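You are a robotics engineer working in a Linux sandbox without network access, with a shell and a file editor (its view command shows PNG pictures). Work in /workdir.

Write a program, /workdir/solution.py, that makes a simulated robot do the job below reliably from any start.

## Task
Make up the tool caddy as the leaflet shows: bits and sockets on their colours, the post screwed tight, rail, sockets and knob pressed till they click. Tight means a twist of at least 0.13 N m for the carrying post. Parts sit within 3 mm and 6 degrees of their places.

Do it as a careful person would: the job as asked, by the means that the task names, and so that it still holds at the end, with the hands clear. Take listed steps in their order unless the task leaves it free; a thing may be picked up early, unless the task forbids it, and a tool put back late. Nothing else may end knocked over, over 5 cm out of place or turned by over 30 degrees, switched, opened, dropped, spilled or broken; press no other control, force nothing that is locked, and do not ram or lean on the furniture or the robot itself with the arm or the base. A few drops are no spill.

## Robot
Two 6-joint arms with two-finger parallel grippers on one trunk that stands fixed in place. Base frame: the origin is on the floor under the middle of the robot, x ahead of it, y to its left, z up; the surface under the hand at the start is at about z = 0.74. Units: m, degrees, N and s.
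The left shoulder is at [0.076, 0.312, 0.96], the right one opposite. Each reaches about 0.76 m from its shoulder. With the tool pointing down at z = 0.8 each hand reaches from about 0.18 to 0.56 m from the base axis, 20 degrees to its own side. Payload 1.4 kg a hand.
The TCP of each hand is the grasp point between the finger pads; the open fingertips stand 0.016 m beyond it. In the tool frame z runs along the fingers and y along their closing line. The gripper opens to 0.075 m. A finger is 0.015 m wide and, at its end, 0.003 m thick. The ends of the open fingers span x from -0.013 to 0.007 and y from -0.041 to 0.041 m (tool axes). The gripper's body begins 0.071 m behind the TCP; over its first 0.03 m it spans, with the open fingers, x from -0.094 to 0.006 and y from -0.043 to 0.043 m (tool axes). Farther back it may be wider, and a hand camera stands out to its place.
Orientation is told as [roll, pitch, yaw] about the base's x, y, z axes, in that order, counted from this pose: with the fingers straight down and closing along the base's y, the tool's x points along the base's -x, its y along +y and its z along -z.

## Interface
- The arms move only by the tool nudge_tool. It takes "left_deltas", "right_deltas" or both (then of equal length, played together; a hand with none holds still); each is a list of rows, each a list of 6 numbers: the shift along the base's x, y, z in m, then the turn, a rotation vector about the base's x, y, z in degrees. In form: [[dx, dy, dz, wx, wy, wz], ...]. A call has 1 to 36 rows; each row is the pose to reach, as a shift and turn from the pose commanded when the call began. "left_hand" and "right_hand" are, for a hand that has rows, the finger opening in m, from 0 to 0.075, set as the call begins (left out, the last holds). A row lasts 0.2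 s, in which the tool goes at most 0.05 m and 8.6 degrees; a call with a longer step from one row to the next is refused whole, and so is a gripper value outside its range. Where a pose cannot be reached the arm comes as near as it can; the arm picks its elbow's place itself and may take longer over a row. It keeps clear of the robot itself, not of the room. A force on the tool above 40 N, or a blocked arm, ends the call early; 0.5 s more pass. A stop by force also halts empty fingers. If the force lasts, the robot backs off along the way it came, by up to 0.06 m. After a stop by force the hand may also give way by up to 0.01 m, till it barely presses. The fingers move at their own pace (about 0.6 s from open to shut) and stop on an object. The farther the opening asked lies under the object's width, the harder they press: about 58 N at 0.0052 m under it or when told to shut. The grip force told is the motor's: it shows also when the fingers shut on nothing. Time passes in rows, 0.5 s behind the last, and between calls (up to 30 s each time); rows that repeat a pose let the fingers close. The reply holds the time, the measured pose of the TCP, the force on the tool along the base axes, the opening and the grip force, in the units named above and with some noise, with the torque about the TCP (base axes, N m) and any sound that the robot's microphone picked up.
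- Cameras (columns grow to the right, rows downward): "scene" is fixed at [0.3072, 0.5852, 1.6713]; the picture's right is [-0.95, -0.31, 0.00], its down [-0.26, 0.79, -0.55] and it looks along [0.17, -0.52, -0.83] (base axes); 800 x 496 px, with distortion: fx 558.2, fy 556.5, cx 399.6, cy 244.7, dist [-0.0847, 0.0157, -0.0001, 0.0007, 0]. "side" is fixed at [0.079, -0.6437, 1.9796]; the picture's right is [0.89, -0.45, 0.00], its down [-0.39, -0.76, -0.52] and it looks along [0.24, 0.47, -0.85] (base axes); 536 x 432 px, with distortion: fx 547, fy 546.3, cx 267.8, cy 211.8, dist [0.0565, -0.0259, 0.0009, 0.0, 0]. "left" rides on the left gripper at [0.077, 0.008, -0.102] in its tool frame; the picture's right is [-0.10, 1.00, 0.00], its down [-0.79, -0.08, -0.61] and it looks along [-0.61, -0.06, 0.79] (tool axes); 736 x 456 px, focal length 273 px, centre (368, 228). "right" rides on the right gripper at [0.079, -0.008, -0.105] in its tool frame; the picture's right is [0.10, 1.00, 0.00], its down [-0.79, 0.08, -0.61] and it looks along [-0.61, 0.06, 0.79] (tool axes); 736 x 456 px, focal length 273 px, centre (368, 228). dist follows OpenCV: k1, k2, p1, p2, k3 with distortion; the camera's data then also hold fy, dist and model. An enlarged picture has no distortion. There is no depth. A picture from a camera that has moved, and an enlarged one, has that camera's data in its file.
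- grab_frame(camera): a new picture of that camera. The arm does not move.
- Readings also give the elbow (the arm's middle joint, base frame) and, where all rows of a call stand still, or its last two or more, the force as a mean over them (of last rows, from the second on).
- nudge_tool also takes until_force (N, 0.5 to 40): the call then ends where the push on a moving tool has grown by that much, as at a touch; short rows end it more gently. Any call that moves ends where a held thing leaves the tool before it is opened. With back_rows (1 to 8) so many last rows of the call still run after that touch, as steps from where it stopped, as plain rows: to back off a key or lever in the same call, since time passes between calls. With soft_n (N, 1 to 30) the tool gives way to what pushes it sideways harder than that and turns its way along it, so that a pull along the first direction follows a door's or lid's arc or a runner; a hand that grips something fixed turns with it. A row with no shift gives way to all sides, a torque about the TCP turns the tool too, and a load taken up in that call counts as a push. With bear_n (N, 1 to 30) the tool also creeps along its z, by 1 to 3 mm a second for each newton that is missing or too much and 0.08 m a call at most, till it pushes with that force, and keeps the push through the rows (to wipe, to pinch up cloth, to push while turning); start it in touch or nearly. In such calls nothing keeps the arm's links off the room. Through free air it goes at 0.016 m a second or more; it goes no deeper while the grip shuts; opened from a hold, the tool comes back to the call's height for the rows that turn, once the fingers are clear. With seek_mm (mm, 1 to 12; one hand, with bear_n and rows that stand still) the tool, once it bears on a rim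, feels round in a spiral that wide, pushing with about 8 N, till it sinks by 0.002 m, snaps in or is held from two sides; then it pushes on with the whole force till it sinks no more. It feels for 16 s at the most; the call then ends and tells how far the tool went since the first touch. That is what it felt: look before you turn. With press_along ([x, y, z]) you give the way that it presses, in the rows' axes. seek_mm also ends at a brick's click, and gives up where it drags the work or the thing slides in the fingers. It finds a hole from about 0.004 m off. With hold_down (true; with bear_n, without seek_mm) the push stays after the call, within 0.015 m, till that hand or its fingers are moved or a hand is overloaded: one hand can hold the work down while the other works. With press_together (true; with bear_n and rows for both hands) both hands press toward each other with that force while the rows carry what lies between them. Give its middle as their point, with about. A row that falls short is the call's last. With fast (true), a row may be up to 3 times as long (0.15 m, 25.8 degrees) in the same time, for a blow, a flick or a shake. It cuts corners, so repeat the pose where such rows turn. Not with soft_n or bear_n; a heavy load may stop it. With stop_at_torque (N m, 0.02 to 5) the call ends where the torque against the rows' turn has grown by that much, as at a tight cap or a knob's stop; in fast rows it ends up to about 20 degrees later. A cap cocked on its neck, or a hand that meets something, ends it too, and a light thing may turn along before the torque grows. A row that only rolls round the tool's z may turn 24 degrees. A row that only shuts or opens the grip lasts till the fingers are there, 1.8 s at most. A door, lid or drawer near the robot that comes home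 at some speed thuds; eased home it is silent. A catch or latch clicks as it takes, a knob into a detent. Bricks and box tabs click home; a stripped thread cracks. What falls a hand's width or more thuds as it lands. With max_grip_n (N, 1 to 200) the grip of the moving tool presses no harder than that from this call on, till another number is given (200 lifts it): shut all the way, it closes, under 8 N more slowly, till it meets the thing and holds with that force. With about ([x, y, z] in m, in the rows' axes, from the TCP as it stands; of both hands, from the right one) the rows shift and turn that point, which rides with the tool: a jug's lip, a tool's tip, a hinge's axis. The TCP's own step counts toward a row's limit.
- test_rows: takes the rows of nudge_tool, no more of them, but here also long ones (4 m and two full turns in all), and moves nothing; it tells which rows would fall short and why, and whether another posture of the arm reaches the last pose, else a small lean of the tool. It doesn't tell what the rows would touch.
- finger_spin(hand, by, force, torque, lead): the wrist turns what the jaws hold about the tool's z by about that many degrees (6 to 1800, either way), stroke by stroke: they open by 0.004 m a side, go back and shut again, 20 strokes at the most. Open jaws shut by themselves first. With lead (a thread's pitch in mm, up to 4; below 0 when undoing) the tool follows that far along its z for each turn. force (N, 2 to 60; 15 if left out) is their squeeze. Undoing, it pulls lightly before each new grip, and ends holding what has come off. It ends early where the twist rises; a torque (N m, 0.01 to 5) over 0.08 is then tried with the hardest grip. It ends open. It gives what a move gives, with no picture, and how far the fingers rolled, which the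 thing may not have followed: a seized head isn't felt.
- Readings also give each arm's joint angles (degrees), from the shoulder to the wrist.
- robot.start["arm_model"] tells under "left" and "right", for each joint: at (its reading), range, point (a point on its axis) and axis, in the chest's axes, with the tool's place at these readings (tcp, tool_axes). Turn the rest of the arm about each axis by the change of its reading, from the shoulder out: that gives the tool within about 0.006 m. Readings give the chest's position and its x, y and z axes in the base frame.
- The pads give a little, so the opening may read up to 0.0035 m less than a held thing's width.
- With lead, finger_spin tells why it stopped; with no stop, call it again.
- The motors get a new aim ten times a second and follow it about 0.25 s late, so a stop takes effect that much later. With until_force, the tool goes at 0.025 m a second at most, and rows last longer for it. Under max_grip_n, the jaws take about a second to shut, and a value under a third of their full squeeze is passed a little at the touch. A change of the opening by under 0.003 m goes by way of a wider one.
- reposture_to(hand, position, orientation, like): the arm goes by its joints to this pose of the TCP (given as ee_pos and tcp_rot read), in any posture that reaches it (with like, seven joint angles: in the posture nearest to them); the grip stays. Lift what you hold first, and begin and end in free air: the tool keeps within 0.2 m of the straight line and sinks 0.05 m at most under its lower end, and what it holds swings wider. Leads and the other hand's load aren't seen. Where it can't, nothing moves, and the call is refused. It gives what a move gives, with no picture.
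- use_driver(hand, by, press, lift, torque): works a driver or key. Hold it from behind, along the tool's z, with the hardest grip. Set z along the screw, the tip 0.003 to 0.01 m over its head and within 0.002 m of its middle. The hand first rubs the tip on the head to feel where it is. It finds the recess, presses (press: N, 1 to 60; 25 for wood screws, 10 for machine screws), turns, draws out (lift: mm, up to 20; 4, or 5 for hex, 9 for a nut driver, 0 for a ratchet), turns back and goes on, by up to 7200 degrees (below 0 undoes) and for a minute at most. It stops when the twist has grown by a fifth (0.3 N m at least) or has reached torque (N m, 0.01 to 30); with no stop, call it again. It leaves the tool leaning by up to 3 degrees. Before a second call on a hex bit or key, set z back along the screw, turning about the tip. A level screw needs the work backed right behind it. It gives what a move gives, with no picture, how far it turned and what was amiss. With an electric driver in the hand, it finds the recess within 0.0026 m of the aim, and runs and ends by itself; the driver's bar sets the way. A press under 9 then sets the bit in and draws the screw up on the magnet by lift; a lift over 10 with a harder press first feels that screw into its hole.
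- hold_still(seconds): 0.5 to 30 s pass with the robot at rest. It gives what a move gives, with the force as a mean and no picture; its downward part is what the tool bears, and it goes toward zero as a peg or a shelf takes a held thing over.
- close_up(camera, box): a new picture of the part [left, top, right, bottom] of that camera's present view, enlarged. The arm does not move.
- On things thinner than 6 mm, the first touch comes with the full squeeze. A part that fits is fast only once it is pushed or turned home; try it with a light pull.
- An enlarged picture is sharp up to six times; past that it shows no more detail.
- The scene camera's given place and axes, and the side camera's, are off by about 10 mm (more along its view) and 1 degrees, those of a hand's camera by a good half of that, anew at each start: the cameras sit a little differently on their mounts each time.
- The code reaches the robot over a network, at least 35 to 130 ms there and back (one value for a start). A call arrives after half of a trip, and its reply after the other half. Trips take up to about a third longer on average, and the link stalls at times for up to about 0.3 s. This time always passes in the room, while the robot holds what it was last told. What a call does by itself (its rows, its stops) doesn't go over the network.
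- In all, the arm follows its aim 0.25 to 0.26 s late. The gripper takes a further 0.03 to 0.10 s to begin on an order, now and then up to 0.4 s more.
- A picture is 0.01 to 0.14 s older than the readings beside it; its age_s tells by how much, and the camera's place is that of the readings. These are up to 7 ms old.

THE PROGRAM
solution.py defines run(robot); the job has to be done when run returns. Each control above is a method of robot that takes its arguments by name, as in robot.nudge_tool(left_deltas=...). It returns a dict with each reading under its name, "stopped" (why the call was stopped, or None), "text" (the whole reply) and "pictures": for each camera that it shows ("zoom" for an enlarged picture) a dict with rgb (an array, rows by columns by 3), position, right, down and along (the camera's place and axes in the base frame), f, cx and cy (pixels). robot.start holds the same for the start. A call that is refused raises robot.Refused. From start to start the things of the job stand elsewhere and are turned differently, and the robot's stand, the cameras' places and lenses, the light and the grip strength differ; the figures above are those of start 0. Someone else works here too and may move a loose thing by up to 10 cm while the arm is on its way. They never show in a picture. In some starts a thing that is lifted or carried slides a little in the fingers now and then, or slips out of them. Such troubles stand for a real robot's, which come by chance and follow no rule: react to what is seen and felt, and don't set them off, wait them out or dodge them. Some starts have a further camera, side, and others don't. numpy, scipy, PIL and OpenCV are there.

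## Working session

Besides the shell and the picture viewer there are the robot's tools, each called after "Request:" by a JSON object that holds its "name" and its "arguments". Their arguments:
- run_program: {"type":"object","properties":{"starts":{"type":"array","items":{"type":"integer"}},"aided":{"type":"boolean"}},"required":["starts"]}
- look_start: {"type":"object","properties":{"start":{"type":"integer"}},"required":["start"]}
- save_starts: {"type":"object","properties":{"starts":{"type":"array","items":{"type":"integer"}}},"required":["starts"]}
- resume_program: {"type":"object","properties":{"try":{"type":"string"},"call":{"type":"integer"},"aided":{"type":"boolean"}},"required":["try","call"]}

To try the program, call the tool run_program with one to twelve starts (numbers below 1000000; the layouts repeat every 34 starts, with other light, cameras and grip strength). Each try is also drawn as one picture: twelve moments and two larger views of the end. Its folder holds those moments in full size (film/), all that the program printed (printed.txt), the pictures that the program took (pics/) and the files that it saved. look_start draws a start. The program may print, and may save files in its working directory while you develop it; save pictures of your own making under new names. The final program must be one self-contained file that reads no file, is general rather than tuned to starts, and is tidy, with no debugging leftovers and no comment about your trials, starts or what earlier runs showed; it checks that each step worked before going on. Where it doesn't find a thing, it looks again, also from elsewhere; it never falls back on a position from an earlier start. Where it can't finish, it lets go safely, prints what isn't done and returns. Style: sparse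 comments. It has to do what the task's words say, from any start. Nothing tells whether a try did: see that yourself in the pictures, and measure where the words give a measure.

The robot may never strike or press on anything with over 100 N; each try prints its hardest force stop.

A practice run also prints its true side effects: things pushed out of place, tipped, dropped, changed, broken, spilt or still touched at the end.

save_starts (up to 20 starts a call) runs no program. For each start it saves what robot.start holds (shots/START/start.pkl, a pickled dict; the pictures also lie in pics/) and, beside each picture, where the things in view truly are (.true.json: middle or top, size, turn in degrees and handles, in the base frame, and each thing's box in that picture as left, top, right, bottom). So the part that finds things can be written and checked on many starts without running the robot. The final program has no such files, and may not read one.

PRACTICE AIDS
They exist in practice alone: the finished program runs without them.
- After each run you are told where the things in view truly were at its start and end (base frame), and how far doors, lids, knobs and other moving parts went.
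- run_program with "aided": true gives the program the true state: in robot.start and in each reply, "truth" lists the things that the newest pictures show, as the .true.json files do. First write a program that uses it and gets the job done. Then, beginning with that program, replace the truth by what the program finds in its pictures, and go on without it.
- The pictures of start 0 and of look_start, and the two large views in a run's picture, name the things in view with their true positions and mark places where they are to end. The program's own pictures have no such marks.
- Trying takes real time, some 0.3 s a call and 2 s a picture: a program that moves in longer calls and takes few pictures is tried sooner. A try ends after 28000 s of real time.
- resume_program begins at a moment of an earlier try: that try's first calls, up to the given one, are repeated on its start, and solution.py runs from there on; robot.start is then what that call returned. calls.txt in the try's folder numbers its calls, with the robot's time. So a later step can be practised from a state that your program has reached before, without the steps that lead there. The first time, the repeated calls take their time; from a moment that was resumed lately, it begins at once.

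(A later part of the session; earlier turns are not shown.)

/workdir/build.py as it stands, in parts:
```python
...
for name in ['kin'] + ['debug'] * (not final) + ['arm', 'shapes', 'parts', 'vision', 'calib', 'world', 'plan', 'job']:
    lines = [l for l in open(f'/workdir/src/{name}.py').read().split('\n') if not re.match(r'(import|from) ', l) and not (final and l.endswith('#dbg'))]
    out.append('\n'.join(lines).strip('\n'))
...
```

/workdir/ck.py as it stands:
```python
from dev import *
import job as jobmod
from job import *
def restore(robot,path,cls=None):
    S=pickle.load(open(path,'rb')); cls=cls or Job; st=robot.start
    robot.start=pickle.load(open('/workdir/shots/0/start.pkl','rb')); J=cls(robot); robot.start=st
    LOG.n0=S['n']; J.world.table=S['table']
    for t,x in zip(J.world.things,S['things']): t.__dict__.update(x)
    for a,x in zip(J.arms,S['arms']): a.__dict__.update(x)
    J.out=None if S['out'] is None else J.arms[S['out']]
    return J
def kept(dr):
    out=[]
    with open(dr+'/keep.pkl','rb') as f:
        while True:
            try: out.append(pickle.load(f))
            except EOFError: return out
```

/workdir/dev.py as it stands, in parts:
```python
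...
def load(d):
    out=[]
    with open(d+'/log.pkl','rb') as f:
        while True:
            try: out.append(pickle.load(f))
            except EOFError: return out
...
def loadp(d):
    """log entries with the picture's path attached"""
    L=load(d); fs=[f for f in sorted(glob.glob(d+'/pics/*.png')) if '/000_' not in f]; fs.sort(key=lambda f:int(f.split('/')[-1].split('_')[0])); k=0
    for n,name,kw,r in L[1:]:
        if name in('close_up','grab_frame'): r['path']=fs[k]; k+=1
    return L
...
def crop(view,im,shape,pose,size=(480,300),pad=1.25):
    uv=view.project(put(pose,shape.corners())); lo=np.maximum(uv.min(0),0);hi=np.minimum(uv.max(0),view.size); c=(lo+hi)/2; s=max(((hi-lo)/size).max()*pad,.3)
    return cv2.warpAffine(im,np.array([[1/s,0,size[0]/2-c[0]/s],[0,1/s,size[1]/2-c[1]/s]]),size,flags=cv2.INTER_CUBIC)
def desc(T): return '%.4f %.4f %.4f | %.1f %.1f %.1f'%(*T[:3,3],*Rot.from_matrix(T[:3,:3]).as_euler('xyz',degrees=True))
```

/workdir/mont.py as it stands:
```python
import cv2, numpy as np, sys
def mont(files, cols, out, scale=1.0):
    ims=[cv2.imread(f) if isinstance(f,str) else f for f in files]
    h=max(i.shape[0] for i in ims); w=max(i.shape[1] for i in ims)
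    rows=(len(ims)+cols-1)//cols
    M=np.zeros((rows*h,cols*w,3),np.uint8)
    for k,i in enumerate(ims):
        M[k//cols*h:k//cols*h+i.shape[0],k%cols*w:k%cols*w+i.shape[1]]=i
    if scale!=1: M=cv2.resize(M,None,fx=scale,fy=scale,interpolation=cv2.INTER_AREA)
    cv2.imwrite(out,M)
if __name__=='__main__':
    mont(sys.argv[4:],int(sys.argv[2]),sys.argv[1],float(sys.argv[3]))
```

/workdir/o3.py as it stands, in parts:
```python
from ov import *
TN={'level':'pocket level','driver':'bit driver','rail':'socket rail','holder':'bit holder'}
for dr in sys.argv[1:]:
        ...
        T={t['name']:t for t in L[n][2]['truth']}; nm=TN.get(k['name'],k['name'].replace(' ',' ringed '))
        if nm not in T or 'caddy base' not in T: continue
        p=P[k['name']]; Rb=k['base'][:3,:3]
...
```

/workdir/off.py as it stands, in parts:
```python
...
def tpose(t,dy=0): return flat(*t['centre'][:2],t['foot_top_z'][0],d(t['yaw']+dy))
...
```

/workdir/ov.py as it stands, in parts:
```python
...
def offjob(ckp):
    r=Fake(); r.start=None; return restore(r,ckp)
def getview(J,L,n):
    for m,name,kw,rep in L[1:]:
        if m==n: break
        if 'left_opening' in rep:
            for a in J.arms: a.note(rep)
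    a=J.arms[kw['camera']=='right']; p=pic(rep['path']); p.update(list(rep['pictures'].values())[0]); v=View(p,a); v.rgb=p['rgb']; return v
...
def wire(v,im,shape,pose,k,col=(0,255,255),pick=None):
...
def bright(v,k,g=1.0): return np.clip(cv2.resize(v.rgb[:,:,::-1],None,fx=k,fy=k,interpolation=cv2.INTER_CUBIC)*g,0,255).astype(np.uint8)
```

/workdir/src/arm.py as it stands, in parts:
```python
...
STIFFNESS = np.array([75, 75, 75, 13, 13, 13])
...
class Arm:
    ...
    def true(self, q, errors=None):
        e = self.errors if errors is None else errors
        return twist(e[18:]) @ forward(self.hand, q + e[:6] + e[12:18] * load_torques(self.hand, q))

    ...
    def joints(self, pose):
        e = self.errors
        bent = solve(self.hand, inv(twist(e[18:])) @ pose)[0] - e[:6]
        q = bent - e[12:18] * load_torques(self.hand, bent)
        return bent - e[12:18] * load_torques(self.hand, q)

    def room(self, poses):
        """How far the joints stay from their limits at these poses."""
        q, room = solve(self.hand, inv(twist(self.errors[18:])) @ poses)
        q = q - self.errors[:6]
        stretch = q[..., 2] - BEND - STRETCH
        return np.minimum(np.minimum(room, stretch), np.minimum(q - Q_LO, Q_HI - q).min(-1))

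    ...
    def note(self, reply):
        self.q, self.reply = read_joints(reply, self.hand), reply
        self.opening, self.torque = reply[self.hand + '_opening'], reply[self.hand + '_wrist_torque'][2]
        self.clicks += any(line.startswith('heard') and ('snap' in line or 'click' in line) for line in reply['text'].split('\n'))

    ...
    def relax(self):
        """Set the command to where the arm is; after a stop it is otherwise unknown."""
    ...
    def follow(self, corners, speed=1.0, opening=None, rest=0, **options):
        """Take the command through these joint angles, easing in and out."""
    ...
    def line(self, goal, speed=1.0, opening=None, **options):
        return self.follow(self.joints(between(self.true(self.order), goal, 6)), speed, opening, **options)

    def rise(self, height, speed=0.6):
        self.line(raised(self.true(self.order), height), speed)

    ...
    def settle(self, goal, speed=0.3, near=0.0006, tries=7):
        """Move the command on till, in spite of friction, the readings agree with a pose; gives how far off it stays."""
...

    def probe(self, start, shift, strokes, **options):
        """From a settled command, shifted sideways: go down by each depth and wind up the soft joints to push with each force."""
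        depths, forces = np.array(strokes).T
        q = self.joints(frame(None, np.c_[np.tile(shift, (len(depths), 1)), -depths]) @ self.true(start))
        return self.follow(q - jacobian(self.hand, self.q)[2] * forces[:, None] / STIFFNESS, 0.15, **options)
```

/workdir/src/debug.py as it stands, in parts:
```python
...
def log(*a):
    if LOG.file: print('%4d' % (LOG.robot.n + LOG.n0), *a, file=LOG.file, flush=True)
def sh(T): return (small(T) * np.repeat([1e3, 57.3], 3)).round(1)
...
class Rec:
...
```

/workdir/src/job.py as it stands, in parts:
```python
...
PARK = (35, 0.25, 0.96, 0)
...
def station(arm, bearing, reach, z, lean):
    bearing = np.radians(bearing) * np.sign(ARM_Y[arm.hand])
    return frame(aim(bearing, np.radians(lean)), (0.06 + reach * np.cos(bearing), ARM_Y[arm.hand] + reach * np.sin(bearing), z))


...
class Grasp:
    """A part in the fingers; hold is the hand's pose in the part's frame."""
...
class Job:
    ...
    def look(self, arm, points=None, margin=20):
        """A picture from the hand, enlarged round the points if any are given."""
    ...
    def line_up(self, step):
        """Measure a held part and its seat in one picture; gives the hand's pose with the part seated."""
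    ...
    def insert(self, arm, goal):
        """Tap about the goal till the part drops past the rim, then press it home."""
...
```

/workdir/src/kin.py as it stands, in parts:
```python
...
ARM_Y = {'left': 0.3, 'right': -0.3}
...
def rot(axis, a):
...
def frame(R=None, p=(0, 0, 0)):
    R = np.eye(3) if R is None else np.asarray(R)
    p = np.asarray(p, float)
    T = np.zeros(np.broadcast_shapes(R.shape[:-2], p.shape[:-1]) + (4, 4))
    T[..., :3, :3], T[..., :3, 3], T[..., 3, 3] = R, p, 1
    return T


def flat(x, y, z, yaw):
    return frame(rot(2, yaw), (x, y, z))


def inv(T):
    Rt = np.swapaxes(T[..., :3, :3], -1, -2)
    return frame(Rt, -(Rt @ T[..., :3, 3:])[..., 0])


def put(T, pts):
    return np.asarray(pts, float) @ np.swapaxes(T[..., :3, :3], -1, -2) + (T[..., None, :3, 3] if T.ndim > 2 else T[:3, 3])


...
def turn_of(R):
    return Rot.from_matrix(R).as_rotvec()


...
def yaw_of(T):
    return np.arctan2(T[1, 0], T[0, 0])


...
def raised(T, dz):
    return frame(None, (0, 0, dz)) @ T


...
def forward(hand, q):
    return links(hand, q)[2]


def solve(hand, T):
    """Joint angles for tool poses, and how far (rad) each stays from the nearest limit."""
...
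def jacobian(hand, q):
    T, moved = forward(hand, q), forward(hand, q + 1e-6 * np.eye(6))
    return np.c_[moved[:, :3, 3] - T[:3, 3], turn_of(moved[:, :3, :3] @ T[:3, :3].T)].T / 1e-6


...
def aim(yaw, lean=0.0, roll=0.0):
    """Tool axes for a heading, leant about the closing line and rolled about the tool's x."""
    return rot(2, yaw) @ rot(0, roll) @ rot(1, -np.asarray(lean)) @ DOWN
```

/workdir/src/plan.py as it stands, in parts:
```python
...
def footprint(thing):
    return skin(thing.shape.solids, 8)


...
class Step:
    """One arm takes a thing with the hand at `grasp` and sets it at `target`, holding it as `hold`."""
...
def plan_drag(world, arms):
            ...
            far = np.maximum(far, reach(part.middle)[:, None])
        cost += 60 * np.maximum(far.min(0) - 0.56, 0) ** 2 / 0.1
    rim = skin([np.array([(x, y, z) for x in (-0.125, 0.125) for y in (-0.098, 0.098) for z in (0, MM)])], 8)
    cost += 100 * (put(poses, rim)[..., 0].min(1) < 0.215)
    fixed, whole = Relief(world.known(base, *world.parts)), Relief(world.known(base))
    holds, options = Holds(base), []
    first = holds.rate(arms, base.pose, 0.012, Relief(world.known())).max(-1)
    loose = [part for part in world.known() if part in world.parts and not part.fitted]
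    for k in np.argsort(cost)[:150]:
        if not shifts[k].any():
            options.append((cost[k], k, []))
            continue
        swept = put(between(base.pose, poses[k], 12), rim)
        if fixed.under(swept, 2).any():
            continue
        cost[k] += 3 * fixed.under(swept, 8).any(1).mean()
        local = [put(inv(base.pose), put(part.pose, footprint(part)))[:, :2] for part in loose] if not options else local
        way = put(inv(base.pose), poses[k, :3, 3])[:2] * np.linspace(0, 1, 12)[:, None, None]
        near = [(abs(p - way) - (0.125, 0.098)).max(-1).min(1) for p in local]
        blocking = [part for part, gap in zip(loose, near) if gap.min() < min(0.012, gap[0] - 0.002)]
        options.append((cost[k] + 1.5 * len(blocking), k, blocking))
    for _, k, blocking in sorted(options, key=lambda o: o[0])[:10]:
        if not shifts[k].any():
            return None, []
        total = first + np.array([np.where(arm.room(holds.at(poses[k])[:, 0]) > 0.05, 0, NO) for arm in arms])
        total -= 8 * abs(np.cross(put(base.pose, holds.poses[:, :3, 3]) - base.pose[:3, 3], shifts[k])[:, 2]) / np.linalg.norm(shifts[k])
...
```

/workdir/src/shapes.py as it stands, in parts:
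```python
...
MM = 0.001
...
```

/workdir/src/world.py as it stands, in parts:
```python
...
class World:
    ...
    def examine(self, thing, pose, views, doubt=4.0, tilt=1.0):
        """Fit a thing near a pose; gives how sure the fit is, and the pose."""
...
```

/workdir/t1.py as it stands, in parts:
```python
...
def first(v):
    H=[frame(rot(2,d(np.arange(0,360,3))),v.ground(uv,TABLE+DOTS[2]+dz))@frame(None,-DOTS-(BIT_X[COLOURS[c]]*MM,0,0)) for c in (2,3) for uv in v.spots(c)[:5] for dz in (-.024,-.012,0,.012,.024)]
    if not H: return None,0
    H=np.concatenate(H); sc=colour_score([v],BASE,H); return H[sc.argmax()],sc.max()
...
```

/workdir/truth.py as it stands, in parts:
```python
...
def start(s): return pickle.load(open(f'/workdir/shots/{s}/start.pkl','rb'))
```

View /workdir/runs/022_start3/film.png

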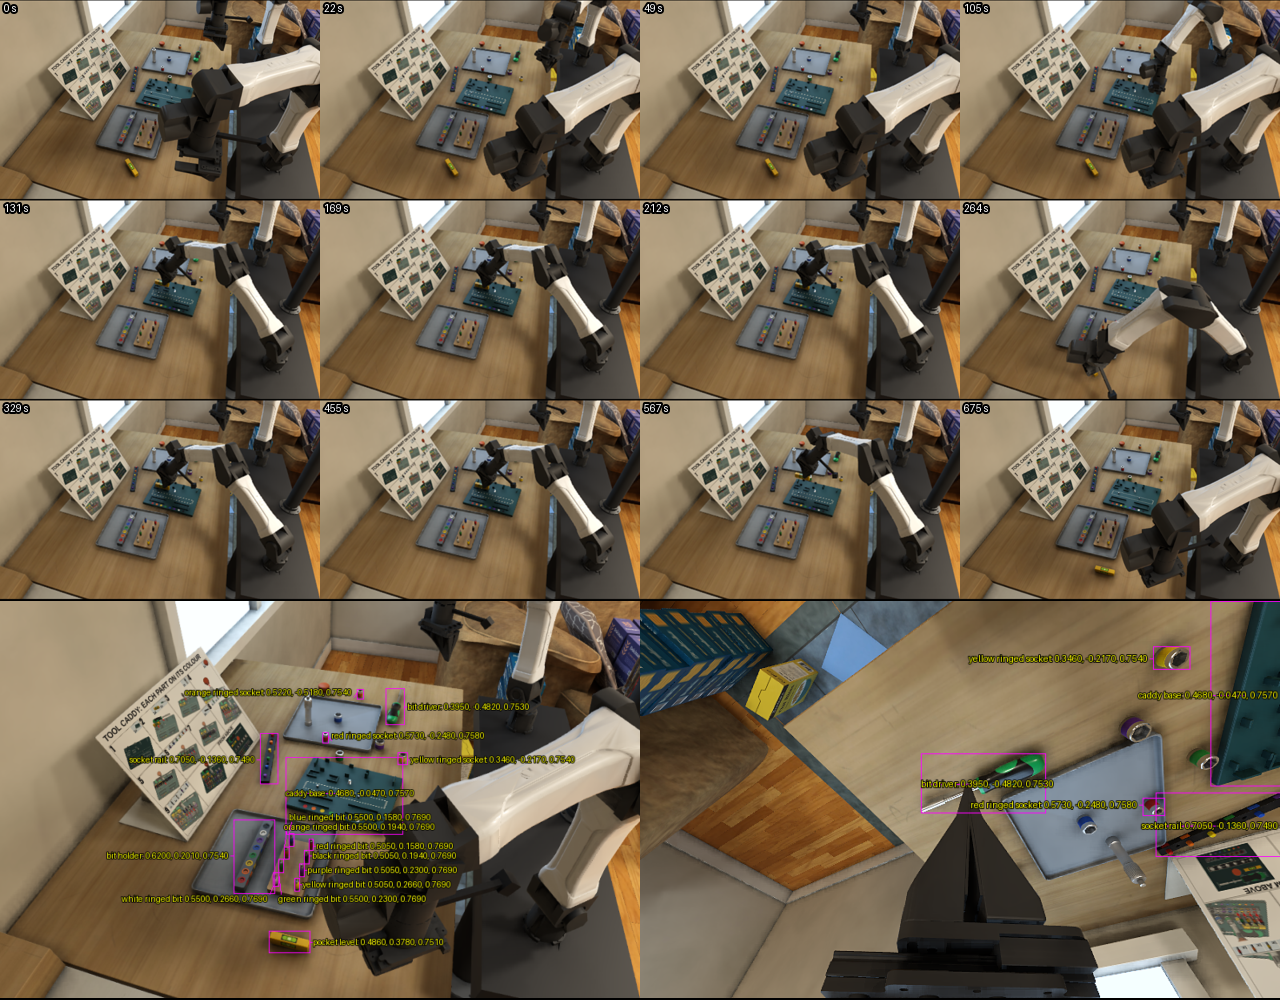

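```bash
cd /workdir && cat > o4.py <<'E'
from ov import *
for dr in sys.argv[1:]:
  dr='runs/'+dr; L={n:(name,kw,r) for n,name,kw,r in load(dr)}; K=kept(dr); W=World()
  for n,tag,k in K:
    if tag=='held': hold=k['hold']
    if tag=='goal' and k['name']=='level':
        T={t['name']:t for t in L[n][2]['truth']}; t=T['pocket level']; b=T['caddy base']
        print(dr[-1],n,'level %.1f %.0f base %.1f %.0f'%(np.degrees(yaw_of(k['tool']@inv(hold))),t['yaw'],np.degrees(yaw_of(k['base'])),b['yaw']),(hold[:3,3]*1e3).round(1),b['centre'])
  T={t['name']:t for t in [r for _,_,r in L.values() if 'truth' in r and any(t['name']=='pocket level' for t in r['truth']) and any(t['name']=='caddy base' for t in r['truth'])][-1]['truth']}; B=tpose(T['caddy base'])
  for nm in ('pocket level','bit driver'):
    if nm in T: print(nm,(put(inv(B),np.array(T[nm]['centre']))*1e3).round(1),T[nm]['yaw']-T['caddy base']['yaw'])
E
python3 o4.py 022_start0 022_start1 022_start2 022_start3
```

```text
0 103 level -95.0 -94 base -95.0 -95 [ 1.1  0.8 23.3] [0.418, 0.05, 0.757]
0 119 level -95.0 -94 base -94.8 -95 [ 1.2  0.8 23. ] [0.418, 0.05, 0.757]
pocket level [-72.5  28.3  27. ] 0.0
bit driver [-0.8 70.  29. ] -90.0
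1 80 level -86.2 95 base 93.0 93 [-21.2   0.3  25. ] [0.38, -0.05, 0.757]
pocket level [-71.6  27.8  27. ] 0.0
bit driver [-0.4 69.1 31. ] -90.0
2 141 level 90.4 91 base -89.3 -89 [-19.6   0.4  24.2] [0.439, -0.103, 0.757]
pocket level [-70.1  27.5  49. ] 179.0
bit driver [ 3.4 68.2 43. ] -90.0
3 84 level -5.6 -6 base 174.5 175 [-20.6  -0.1  24.8] [0.468, -0.047, 0.757]
3 103 level -5.3 -6 base 174.5 175 [-20.8  -0.2  24.8] [0.468, -0.047, 0.757]
3 116 level -5.7 -6 base 174.5 175 [-20.8  -0.2  24.8] [0.468, -0.047, 0.757]
3 129 level -5.4 -6 base 174.5 175 [-20.9  -0.2  24.8] [0.468, -0.047, 0.757]
3 158 level -5.4 -5 base 174.5 175 [-20.   -0.1  25.1] [0.468, -0.047, 0.757]
3 176 level -5.5 -6 base 174.4 175 [-20.2  -0.1  25.2] [0.468, -0.047, 0.757]
3 191 level -5.7 -6 base 174.4 175 [-20.2  -0.2  25.2] [0.468, -0.047, 0.757]
3 205 level -5.4 -6 base 174.5 175 [-20.3  -0.2  25.2] [0.468, -0.047, 0.757]
3 241 level -5.5 -5 base 174.5 175 [-20.5  -0.1  23.8] [0.468, -0.047, 0.757]
3 255 level -5.4 -5 base 174.5 175 [-20.8  -0.1  24. ] [0.468, -0.047, 0.757]
3 272 level -5.5 -5 base 174.4 175 [-20.8  -0.1  24. ] [0.468, -0.047, 0.757]
3 290 level -5.5 -6 base 174.5 175 [-20.9  -0.1  24. ] [0.468, -0.047, 0.757]
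3 325 level -5.8 -6 base 174.5 175 [-21.   -0.1  24.4] [0.468, -0.047, 0.757]
3 343 level -5.6 -6 base 174.4 175 [-21.1  -0.1  24.5] [0.468, -0.047, 0.757]
3 359 level -5.6 -6 base 174.4 175 [-21.2  -0.1  24.5] [0.468, -0.047, 0.757]
pocket level [  19.1 -425.    11. ] -176.0
bit driver [ 34.8 439.7  13. ] 2.0
```

```bash
cd /workdir && cat > solution.py <<'E'
import sys; sys.path.insert(0,'/workdir'); sys.path.insert(0,'/workdir/src')
from ck import *
def run(robot):
    robot=Rec(robot); J=restore(robot,'/workdir/runs/022_start3/ck_71.pkl'); l,r=J.arms
    r.note(robot.start); l.note(robot.start); r.order=r.q
    robot.close_up(camera='left',box=[270,130,470,254])
    robot.close_up(camera='scene',box=[330,220,490,320])
    P=put(J.world.base.pose,np.array([-.072,.028,.02]))
    for yaw,lean,off in ((70,30,(-.02,-.10,.10)),):
        T=frame(aim(np.radians(yaw),np.radians(lean)),P+off); print(r.room(T))
        r.follow([r.joints(raised(T,.08))],1); r.line(T,.6,rest=2)
        v=J.look(r,P+np.array([[.045,0,0],[-.045,0,0],[0,0,.03],[0,0,-.01]]))
    print([t for t in robot.grab_frame(camera='right')['truth'] if t['name'] in('pocket level','caddy base')])
E
```

```text
(no output)
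```

Request:
{"name": "resume_program", "arguments": {"try": "022_start3", "call": 93, "aided": true}}

```text
start 3: the program ran to its end; ended at 148 s after 6 calls; force stops 0; side effects: caddy level is still touched; picture: runs/023_start3/film.png
truly, at the start (base frame, m): caddy base middle [0.505, -0.041, 0.757], turned 176.0 degrees; bit holder middle [0.62, 0.201, 0.754], turned -90.0 degrees; red ringed bit middle [0.505, 0.158, 0.769], turned -90.0 degrees; orange ringed bit middle [0.55, 0.194, 0.769], turned -90.0 degrees; yellow ringed bit middle [0.505, 0.266, 0.769], turned -90.0 degrees; green ringed bit middle [0.55, 0.23, 0.769], turned -90.0 degrees; blue ringed bit middle [0.55, 0.158, 0.769], turned -90.0 degrees; purple ringed bit middle [0.505, 0.23, 0.769], turned -90.0 degrees; white ringed bit middle [0.55, 0.266, 0.769], turned -90.0 degrees; black ringed bit middle [0.505, 0.194, 0.769], turned -90.0 degrees; pocket level middle [0.538, 0.379, 0.751], turned -40.0 degrees; bit driver middle [0.395, -0.482, 0.753], turned 177.0 degrees; socket rail middle [0.705, -0.136, 0.749], turned 103.0 degrees; red ringed socket middle [0.573, -0.248, 0.758], turned 143.0 degrees; orange ringed socket middle [0.522, -0.518, 0.754], turned 90.0 degrees; yellow ringed socket middle [0.346, -0.217, 0.754], turned -45.0 degrees
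truly, at the end (base frame, m): caddy base middle [0.464, -0.046, 0.757], turned 175.0 degrees; bit holder middle [0.62, 0.201, 0.754], turned -90.0 degrees; red ringed bit middle [0.505, 0.158, 0.769], turned -90.0 degrees; orange ringed bit middle [0.55, 0.194, 0.769], turned -90.0 degrees; yellow ringed bit middle [0.505, 0.266, 0.769], turned -90.0 degrees; green ringed bit middle [0.55, 0.23, 0.769], turned -90.0 degrees; blue ringed bit middle [0.55, 0.158, 0.769], turned -90.0 degrees; purple ringed bit middle [0.505, 0.23, 0.769], turned -90.0 degrees; white ringed bit middle [0.55, 0.266, 0.769], turned -90.0 degrees; black ringed bit middle [0.505, 0.194, 0.769], turned -90.0 degrees; pocket level middle [0.537, -0.081, 0.774], turned -5.0 degrees; bit driver middle [0.395, -0.482, 0.753], turned 177.0 degrees; socket rail middle [0.705, -0.136, 0.749], turned 103.0 degrees; red ringed socket middle [0.573, -0.248, 0.758], turned 143.0 degrees; orange ringed socket middle [0.522, -0.518, 0.754], turned 90.0 degrees; yellow ringed socket middle [0.346, -0.217, 0.754], turned -45.0 degrees
0.7662623494488235
[{'name': 'caddy base', 'centre': [0.464, -0.046, 0.757], 'size': [0.25, 0.196, 0.034], 'yaw': 175.0, 'tilt': 0, 'foot_top_z': [0.74, 0.774]}, {'name': 'pocket level', 'centre': [0.537, -0.081, 0.774], 'size': [0.075, 0.016, 0.022], 'yaw': -5.0, 'tilt': 1, 'foot_top_z': [0.762, 0.785]}]
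```

```bash
cd /workdir && ls runs/023_start3/pics; python3 mont.py o.png 2 1 $(ls runs/023_start3/pics/*zoom*.png | tail -3)
```

```text
114_zoom.json
114_zoom.png
115_zoom.json
115_zoom.png
119_zoom.json
119_zoom.png
120_right.json
120_right.png
```

View /workdir/o.png

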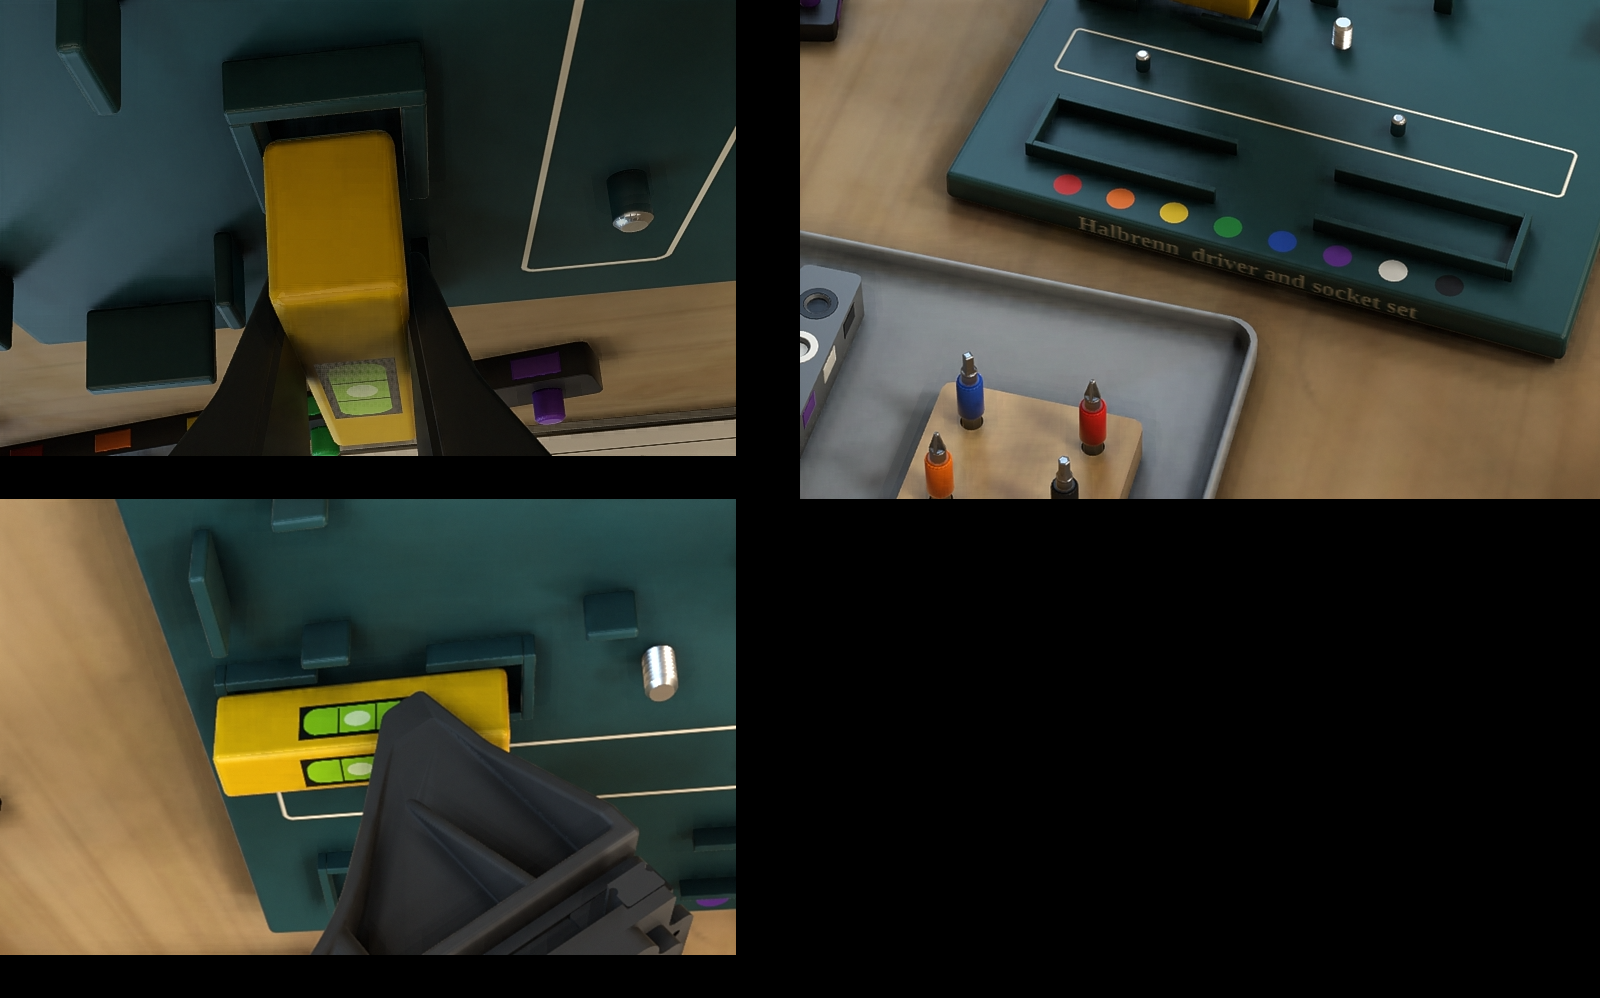

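```bash
cd /workdir && cp -r src src_old5 && python3 - <<'E'
import re
s=open('src/arm.py').read()
a=s.index('    def probe(')
s=s[:a]+'''    def push(self, start, moves, forces, **options):
        """From a settled command, make each move and wind up the soft joints to push with each force."""
        q = self.joints(moves @ self.true(start))
        return self.follow(q + forces @ jacobian(self.hand, self.q)[:3] / STIFFNESS, 0.15, **options)

    def probe(self, start, shift, strokes, **options):
        """Push straight down, shifted sideways, by each depth and with each force."""
        depths, forces = np.array(strokes).T
        return self.push(start, frame(None, np.c_[np.tile(shift, (len(depths), 1)), -depths]), np.outer(forces, (0, 0, -1)), **options)
'''
open('src/arm.py','w').write(s)
s=open('src/plan.py').read()
s=s.replace('''        local = [put(inv(base.pose), put(part.pose, footprint(part)))[:, :2] for part in loose] if not options else local
''','')
s=s.replace('''    for k in np.argsort(cost)[:150]:''','''    local = [put(inv(base.pose), put(part.pose, footprint(part)))[:, :2] for part in loose]
    for k in np.argsort(cost)[:150]:''')
open('src/plan.py','w').write(s)
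E
cat > solution.py <<'E'
import sys; sys.path.insert(0,'/workdir'); sys.path.insert(0,'/workdir/src')
from ck import *
def hook(J,arm,goal,corner,err,f=2.5,down=2.0):
    part,hold=arm.grasp.thing,arm.grasp.hold
    seat=goal@inv(hold); true=seat; seat=seat@flat(err[0]*MM,err[1]*MM,0,np.radians(err[2])); sx,sy=corner; half=part.shape.hi[:2]
    def pose(inset,z,pitch,roll,yaw):
        return seat@frame(rot(2,np.radians(yaw))@rot(1,pitch*sx*.002/half[0])@rot(0,-roll*sy*.0011/half[1]),(-inset*sx*.003,-inset*sy*.0025,z))
    rim=part.depth; first=pose(1,rim+.006,1,1,0)
    arm.settle(first@hold,near=.001,tries=4); start=arm.order; here=arm.pose@inv(hold); first=frame(None,(0,0,(here-first)[2,3]))@first
    log('start',sh(inv(true)@here))
    S=[(1,rim-.001,1,1,0,0,down),(0,rim-.003,1,1,0,f,down),(0,rim-.004,0,1,0,f,down),(0,rim-.004,0,1,1.5,f,down),(0,rim-.004,0,1,-1.5,f,down),(0,.002,0,0,0,f/2,down+1),(0,0,0,0,0,0,down+2)]
    M=np.array([pose(*s[:5])@inv(first) for s in S]); F=np.array([seat[:3,:3]@(sx*s[5],sy*s[5],-s[6]) for s in S])
    for m,ff in zip(M,F):
        arm.push(start,m[None],ff[None]); log('   ',sh(inv(true)@arm.pose@inv(hold)))
    arm.push(start,(pose(0,rim+.02,0,0,0)@inv(first))[None],np.zeros((1,3)))
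def run(robot):
    robot=Rec(robot); J=restore(robot,'/workdir/runs/022_start3/ck_71.pkl'); l,r=J.arms; W=J.world
    r.note(robot.start); l.note(robot.start); r.order=r.q; l.relax(); l.rise(.02)
    K=kept('/workdir/runs/022_start3'); hold=[k for n,t,k in K if t=='held'][0]['hold']
    W.level.pose=l.pose@inv(hold); st=Step(0,l,None,None,hold,.016,W.base.pose@W.level.seat@frame(rot(2,np.pi)),True); l.grasp=Grasp(W.level,l,st); J.out=l
    for corner,err in (((1,1),(0,0,0)),((-1,1),(0,0,0)),((1,-1),(1.5,1.5,.8)),((-1,-1),(1.5,-1.5,-.8))):
        log('==',corner,err); hook(J,l,J.line_up(st),corner,err)
E
```

```text
(no output)
```

Request:
{"name": "resume_program", "arguments": {"try": "022_start3", "call": 93, "aided": true}}

```text
start 3: the program ran to its end; ended at 233 s after 65 calls; force stops 0; side effects: caddy level is still touched; picture: runs/024_start3/film.png
truly, at the start (base frame, m): caddy base middle [0.505, -0.041, 0.757], turned 176.0 degrees; bit holder middle [0.62, 0.201, 0.754], turned -90.0 degrees; red ringed bit middle [0.505, 0.158, 0.769], turned -90.0 degrees; orange ringed bit middle [0.55, 0.194, 0.769], turned -90.0 degrees; yellow ringed bit middle [0.505, 0.266, 0.769], turned -90.0 degrees; green ringed bit middle [0.55, 0.23, 0.769], turned -90.0 degrees; blue ringed bit middle [0.55, 0.158, 0.769], turned -90.0 degrees; purple ringed bit middle [0.505, 0.23, 0.769], turned -90.0 degrees; white ringed bit middle [0.55, 0.266, 0.769], turned -90.0 degrees; black ringed bit middle [0.505, 0.194, 0.769], turned -90.0 degrees; pocket level middle [0.538, 0.379, 0.751], turned -40.0 degrees; bit driver middle [0.395, -0.482, 0.753], turned 177.0 degrees; socket rail middle [0.705, -0.136, 0.749], turned 103.0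 degrees; red ringed socket middle [0.573, -0.248, 0.758], turned 143.0 degrees; orange ringed socket middle [0.522, -0.518, 0.754], turned 90.0 degrees; yellow ringed socket middle [0.346, -0.217, 0.754], turned -45.0 degrees
truly, at the end (base frame, m): caddy base middle [0.464, -0.046, 0.757], turned 175.0 degrees; bit holder middle [0.62, 0.201, 0.754], turned -90.0 degrees; red ringed bit middle [0.505, 0.158, 0.769], turned -90.0 degrees; orange ringed bit middle [0.55, 0.194, 0.769], turned -90.0 degrees; yellow ringed bit middle [0.505, 0.266, 0.769], turned -90.0 degrees; green ringed bit middle [0.55, 0.23, 0.769], turned -90.0 degrees; blue ringed bit middle [0.55, 0.158, 0.769], turned -90.0 degrees; purple ringed bit middle [0.505, 0.23, 0.769], turned -90.0 degrees; white ringed bit middle [0.55, 0.266, 0.769], turned -90.0 degrees; black ringed bit middle [0.505, 0.194, 0.769], turned -90.0 degrees; pocket level middle [0.53, -0.079, 0.79], turned -6.0 degrees; bit driver middle [0.395, -0.482, 0.753], turned 177.0 degrees; socket rail middle [0.705, -0.136, 0.749], turned 103.0 degrees; red ringed socket middle [0.573, -0.248, 0.758], turned 143.0 degrees; orange ringed socket middle [0.522, -0.518, 0.754], turned 90.0 degrees; yellow ringed socket middle [0.346, -0.217, 0.754], turned -45.0 degrees
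```

```bash
cd /workdir && grep -v settle runs/024_start3/dbg.txt
```

```text
  72 relax [-1.4 -0.9 -0.3  0.2 -0.6 -0.1] None
  73 == (1, 1) (0, 0, 0)
  77    held 0.98 106 [ 0.6  0.  -0.4 -0.1 -0.2  0. ]
  77    base 0.95 342 [ 4.   1.1  0.7  0.1 -0.2  0.3]
  81 start [-5.2 -2.5 13.2 -7.7  3.6  0.2]
  82     [-5.2 -2.5  7.9 -7.9  3.4  0.2]
  83     [ 3.2  3.4  6.6 -8.   2.7  0.6]
  84     [ 5.1  2.4  2.3 -8.5 -0.2  0.5]
  85     [ 4.8  2.4  1.8 -8.5 -0.3  1.2]
  86     [ 5.   2.7  1.9 -8.5 -0.3  0.2]
  87     [ 2.3  1.8 -0.6 -1.1  0.   0.6]
  88     [ 0.6 -0.6 -0.7 -0.9  0.1  0.2]
  89 == (-1, 1) (0, 0, 0)
  93    held 0.98 105 [ 0.1  0.  -0.1  0.1  0.1 -0. ]
  93    base 0.95 347 [ 0.  -0.1  0.7  0.1 -0.1 -0. ]
  97 start [ 0.5  0.3 10.1 -7.1 -2.5 -0.2]
  98     [-1.8  0.7  8.7 -7.1 -2.  -0.2]
  99     [-5.4  5.9  7.6 -6.8 -1.5 -0.1]
 100     [-8.2  9.5  6.7 -5.8  1.3 -0.1]
 101     [-7.8  9.3  7.  -5.9  1.7  1.2]
 102     [-7.2 10.4  6.7 -5.2  1.8 -1. ]
 103     [-5.2  9.4  6.4  1.6  1.4  0. ]
 104     [-0.3  4.5  5.6  0.7  0.4  0.2]
 105 == (1, -1) (1.5, 1.5, 0.8)
 109    held 0.98 106 [-0.1  0.1  0.1  0.1 -0.1 -0. ]
 109    base 0.94 343 [ 0.3 -0.1  0.6  0.  -0.1  0. ]
 113 start [-10.3  11.8  10.2   8.    3.4   0.6]
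 114     [-6.4  8.4  8.3  7.2  2.4  0.7]
 115     [1.1 0.3 8.1 5.6 1.  0.8]
 116     [ 1.1 -1.6  9.1  5.7 -1.6  0.6]
 117     [ 2.6 -5.2  9.   4.7 -1.8  2. ]
 118     [ 3.7 -5.8  9.4  4.8 -2.4 -0.1]
 119     [ 3.6 -4.   8.  -2.1 -2.5  0.7]
 120     [ 2.5 -3.2  7.1 -2.2 -2.3  1. ]
 121 == (-1, -1) (1.5, -1.5, -0.8)
 125    held 0.97 106 [-0.  -0.   0.   0.1  0.  -0.1]
 125    base 0.94 346 [ 0.2  0.2  0.7  0.1 -0.1 -0. ]
 128 start [ 3.5  1.5 11.3  7.9 -2.9 -0.8]
 129     [ 2.8  2.6  7.8  8.4 -2.8 -0.8]
 130     [ 0.5 -3.6  6.9  8.1 -3.5 -1. ]
 131     [ 0.3 -3.7  6.7  8.7 -1.2 -1.1]
 132     [ 0.1 -3.4  7.3  8.3 -1.4  0.2]
 133     [ 0.5 -2.9  2.2  8.1 -1.2 -0.8]
 134     [ 0.8 -2.5  0.2  0.7 -0.4 -0.7]
 135     [ 2.   0.3 -0.2  0.6 -0.6 -0.4]
```

```bash
cd /workdir && cat > o5.py <<'E'
from ov import *
out=[]
for dr in ('runs/022_start0','runs/022_start2'):
    L=loadp(dr); K=kept(dr); J=offjob(sorted(glob.glob(dr+'/ck_*.pkl'),key=lambda f:int(f.split('_')[-1][:-4]))[-1]); kn=J.world.knob
    n,_,k=[k for k in K if k[1]=='take' and k[2]['name']=='knob'][0]; v=getview(J,L,n); s,p=J.world.examine(kn,k['pose'],[v],3,.4); print(n,s,desc(k['pose']),desc(p),desc(v.pose))
    v.C=v.pose; P=dict(rgb=v.rgb,f=v.f,cx=v.centre[0],cy=v.centre[1],C=v.pose)
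    out.append(crop(v,wire(v,bright(v,1,1.3),kn.shape,p,1,(0,255,0)),kn.shape,p))
    n,_,g=[k for k in K if k[1]=='goal' and k[2]['name']=='knob'][0]; h=[k for k in K if k[1]=='held' and k[0]==n][0][2]; v=getview(J,L,n); p=v.tool@inv(h['hold'])
    out.append(crop(v,wire(v,bright(v,1,1.3),kn.shape,p,1,(0,255,0)),kn.shape,p))
    m=[x for x,name,_,_ in L if x>n and name=='close_up']; print(m[:6])
    v=getview(J,L,m[2]); p=g['seat']; out.append(crop(v,wire(v,bright(v,1,1.3),kn.shape,p,1,(0,255,0)),kn.shape,p))
cv2.imwrite('o.png',np.vstack([np.hstack(out[:3]),np.hstack(out[3:])]))
E
python3 o5.py
```

```text
312 0.682655709473677 0.7154 -0.2233 0.7421 | -0.0 0.1 -0.0 0.7147 -0.2209 0.7420 | -0.0 0.0 0.0 0.6024 -0.2561 0.8299 | 94.9 4.4 103.7
[336, 351, 353, 355, 357, 360]
284 0.7702765230089529 0.6775 -0.2740 0.7407 | -0.1 0.0 0.0 0.6761 -0.2714 0.7423 | -0.1 -0.0 0.0 0.5687 -0.2801 0.8492 | 106.6 3.6 94.9
[308, 312, 316, 318, 322, 326]
```

View /workdir/o.png

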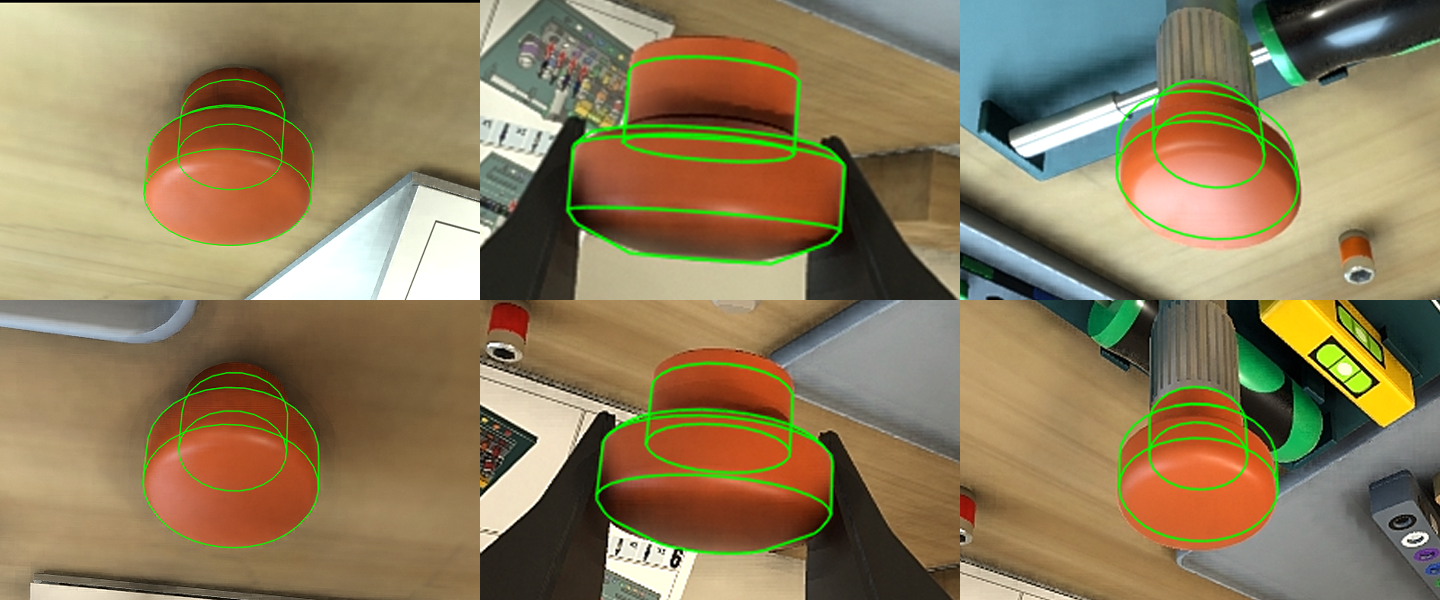

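```bash
cd /workdir && cat > solution.py <<'E'
import sys; sys.path.insert(0,'/workdir'); sys.path.insert(0,'/workdir/src')
from ck import *
def run(robot):
    J=Job(robot); out=[]; rng=np.random.default_rng(int(robot.start['right_ee_pos'][0]*1e4))
    for arm in J.arms: arm.follow([arm.joints(station(arm,*PARK))],2,0)
    for arm in J.arms:
        S=forward(arm.hand,arm.order); s=np.sign(ARM_Y[arm.hand]); k=0
        while k<220:
            T=frame(aim(rng.uniform(-3.14,3.14),np.radians(rng.choice([0,0,0,-20,15,30,45])),0),(rng.uniform(.17,.40),s*rng.uniform(-.25,.45),rng.choice([.76,.76,.85,.96])))
            q,room=solve(arm.hand,T)
            if room<.05: continue
            k+=1; P=forward(arm.hand,np.linspace(arm.order,q,4)[1:]); P[:2,2,3]+=.0
            rows=np.c_[P[:,:3,3]-S[:3,3],np.degrees(turn_of(P[:,:3,:3]@S[:3,:3].T))]
            try: t=robot.test_rows(**{arm.hand+'_deltas':rows.tolist()})['text']
            except robot.Refused as e: t='REF '+str(e)
            out.append((arm.hand,T,q,t))
    pickle.dump(out,open('probe.pkl','wb'))
E
```

```text
(no output)
```

Request:
{"name": "run_program", "arguments": {"starts": [0,1], "aided": true}}

```text
start 0: the program ran to its end; ended at 35 s after 442 calls; force stops 0; side effects: none; picture: runs/025_start0/film.png
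truly, at the start (base frame, m): caddy base middle [0.485, 0.031, 0.757], turned -95.0 degrees; bit holder middle [0.539, 0.317, 0.754], turned 74.0 degrees; red ringed bit middle [0.433, 0.26, 0.769], turned -90.0 degrees; orange ringed bit middle [0.478, 0.296, 0.769], turned -90.0 degrees; yellow ringed bit middle [0.433, 0.368, 0.769], turned -90.0 degrees; green ringed bit middle [0.478, 0.332, 0.769], turned -90.0 degrees; blue ringed bit middle [0.478, 0.26, 0.769], turned -90.0 degrees; purple ringed bit middle [0.433, 0.332, 0.769], turned -90.0 degrees; white ringed bit middle [0.478, 0.368, 0.769], turned -90.0 degrees; black ringed bit middle [0.433, 0.296, 0.769], turned -90.0 degrees; pocket level middle [0.711, 0.359, 0.751], turned 67.0 degrees; bit driver middle [0.47, -0.424, 0.753], turned -94.0 degrees; socket rail middle [0.518, -0.169, 0.753], turned 0.0 degrees; red ringed socket middle [0.466, -0.335, 0.758], turned 93.0 degrees; orange ringed socket middle [0.632, 0.002, 0.754], turned -130.0 degrees; yellow ringed socket middle [0.582, -0.345, 0.758], turned -117.0 degrees
truly, at the end (base frame, m): caddy base middle [0.485, 0.031, 0.757], turned -95.0 degrees; bit holder middle [0.539, 0.317, 0.754], turned 74.0 degrees; red ringed bit middle [0.433, 0.26, 0.769], turned -90.0 degrees; orange ringed bit middle [0.478, 0.296, 0.769], turned -90.0 degrees; yellow ringed bit middle [0.433, 0.368, 0.769], turned -90.0 degrees; green ringed bit middle [0.478, 0.332, 0.769], turned -90.0 degrees; blue ringed bit middle [0.478, 0.26, 0.769], turned -90.0 degrees; purple ringed bit middle [0.433, 0.332, 0.769], turned -90.0 degrees; white ringed bit middle [0.478, 0.368, 0.769], turned -90.0 degrees; black ringed bit middle [0.433, 0.296, 0.769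], turned -90.0 degrees; pocket level middle [0.711, 0.359, 0.751], turned 67.0 degrees; bit driver middle [0.47, -0.424, 0.753], turned -94.0 degrees; socket rail middle [0.518, -0.169, 0.753], turned 0.0 degrees; red ringed socket middle [0.466, -0.335, 0.758], turned 93.0 degrees; orange ringed socket middle [0.632, 0.002, 0.754], turned -130.0 degrees; yellow ringed socket middle [0.582, -0.345, 0.758], turned -117.0 degrees

start 1: the program ran to its end; ended at 53 s after 442 calls; force stops 0; side effects: none; picture: runs/025_start1/film.png
truly, at the start (base frame, m): caddy base middle [0.474, -0.08, 0.757], turned 92.0 degrees; bit holder middle [0.706, 0.271, 0.75], turned -84.0 degrees; red ringed bit middle [0.433, 0.16, 0.769], turned -90.0 degrees; orange ringed bit middle [0.478, 0.196, 0.769], turned -90.0 degrees; yellow ringed bit middle [0.433, 0.268, 0.769], turned -90.0 degrees; green ringed bit middle [0.478, 0.232, 0.769], turned -90.0 degrees; blue ringed bit middle [0.478, 0.16, 0.769], turned -90.0 degrees; purple ringed bit middle [0.433, 0.232, 0.769], turned -90.0 degrees; white ringed bit middle [0.478, 0.268, 0.769], turned -90.0 degrees; black ringed bit middle [0.433, 0.196, 0.769], turned -90.0 degrees; pocket level middle [0.668, -0.013, 0.751], turned 162.0 degrees; bit driver middle [0.393, -0.396, 0.757], turned 85.0 degrees; socket rail middle [0.518, -0.269, 0.753], turned 0.0 degrees; red ringed socket middle [0.613, -0.114, 0.754], turned -127.0 degrees; orange ringed socket middle [0.603, -0.076, 0.754], turned 82.0 degrees; yellow ringed socket middle [0.672, -0.18, 0.754], turned -86.0 degrees
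truly, at the end (base frame, m): caddy base middle [0.474, -0.08, 0.757], turned 92.0 degrees; bit holder middle [0.706, 0.271, 0.75], turned -84.0 degrees; red ringed bit middle [0.433, 0.16, 0.769], turned -90.0 degrees; orange ringed bit middle [0.478, 0.196, 0.769], turned -90.0 degrees; yellow ringed bit middle [0.433, 0.268, 0.769], turned -90.0 degrees; green ringed bit middle [0.478, 0.232, 0.769], turned -90.0 degrees; blue ringed bit middle [0.478, 0.16, 0.769], turned -90.0 degrees; purple ringed bit middle [0.433, 0.232, 0.769], turned -90.0 degrees; white ringed bit middle [0.478, 0.268, 0.769], turned -90.0 degrees; black ringed bit middle [0.433, 0.196, 0.769], turned -90.0 degrees; pocket level middle [0.668, -0.013, 0.751], turned 162.0 degrees; bit driver middle [0.393, -0.396, 0.757], turned 85.0 degrees; socket rail middle [0.518, -0.269, 0.753], turned 0.0 degrees; red ringed socket middle [0.613, -0.114, 0.754], turned -127.0 degrees; orange ringed socket middle [0.603, -0.076, 0.754], turned 82.0 degrees; yellow ringed socket middle [0.672, -0.18, 0.754], turned -86.0 degrees
```

```bash
cd /workdir && python3 - <<'E'
import pickle,re,collections
P=sum([pickle.load(open(f'runs/025_start{s}/probe.pkl','rb')) for s in (0,1)],[])
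c=collections.Counter(re.sub(r'-?[\d.]+','N',t) for *_,t in P)
for k,v in c.most_common(9): print(v,repr(k[:420]))
E
```

```text
727 'every row is in reach'
49 "right hand would fall short: row N (row N: the arm would meet the robot's body; short by N m and N degrees; no clear posture reaches the last pose from here; it does with the tool turned by [N, N, N] degrees about the base axes)"
43 "left hand would fall short: row N (row N: the arm would meet the robot's body; short by N m and N degrees; no clear posture reaches the last pose from here; it does with the tool turned by [N, N, N] degrees about the base axes)"
14 'left hand would fall short: row N (row N: joint N at its end (N is at the shoulder); short by N m and N degrees; another posture of the arm reaches the last pose)'
14 'right hand would fall short: row N (row N: joint N at its end (N is at the shoulder); short by N m and N degrees; another posture of the arm reaches the last pose)'
8 "right hand would fall short: row N (row N: the arm would meet the robot's body; short by N m and N degrees; no clear posture reaches the last pose from here)"
6 'right hand would fall short: row N (row N: joint N at its end (N is at the shoulder); short by N m and N degrees; no clear posture reaches the last pose from here)'
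5 'left hand would fall short: row N (row N: joint N at its end (N is at the shoulder); short by N m and N degrees; no clear posture reaches the last pose from here; it does with the tool turned by [N, N, N] degrees about the base axes)'
5 "left hand would fall short: row N (row N: the arm would meet the robot's body; short by N m and N degrees; no clear posture reaches the last pose from here)"
```

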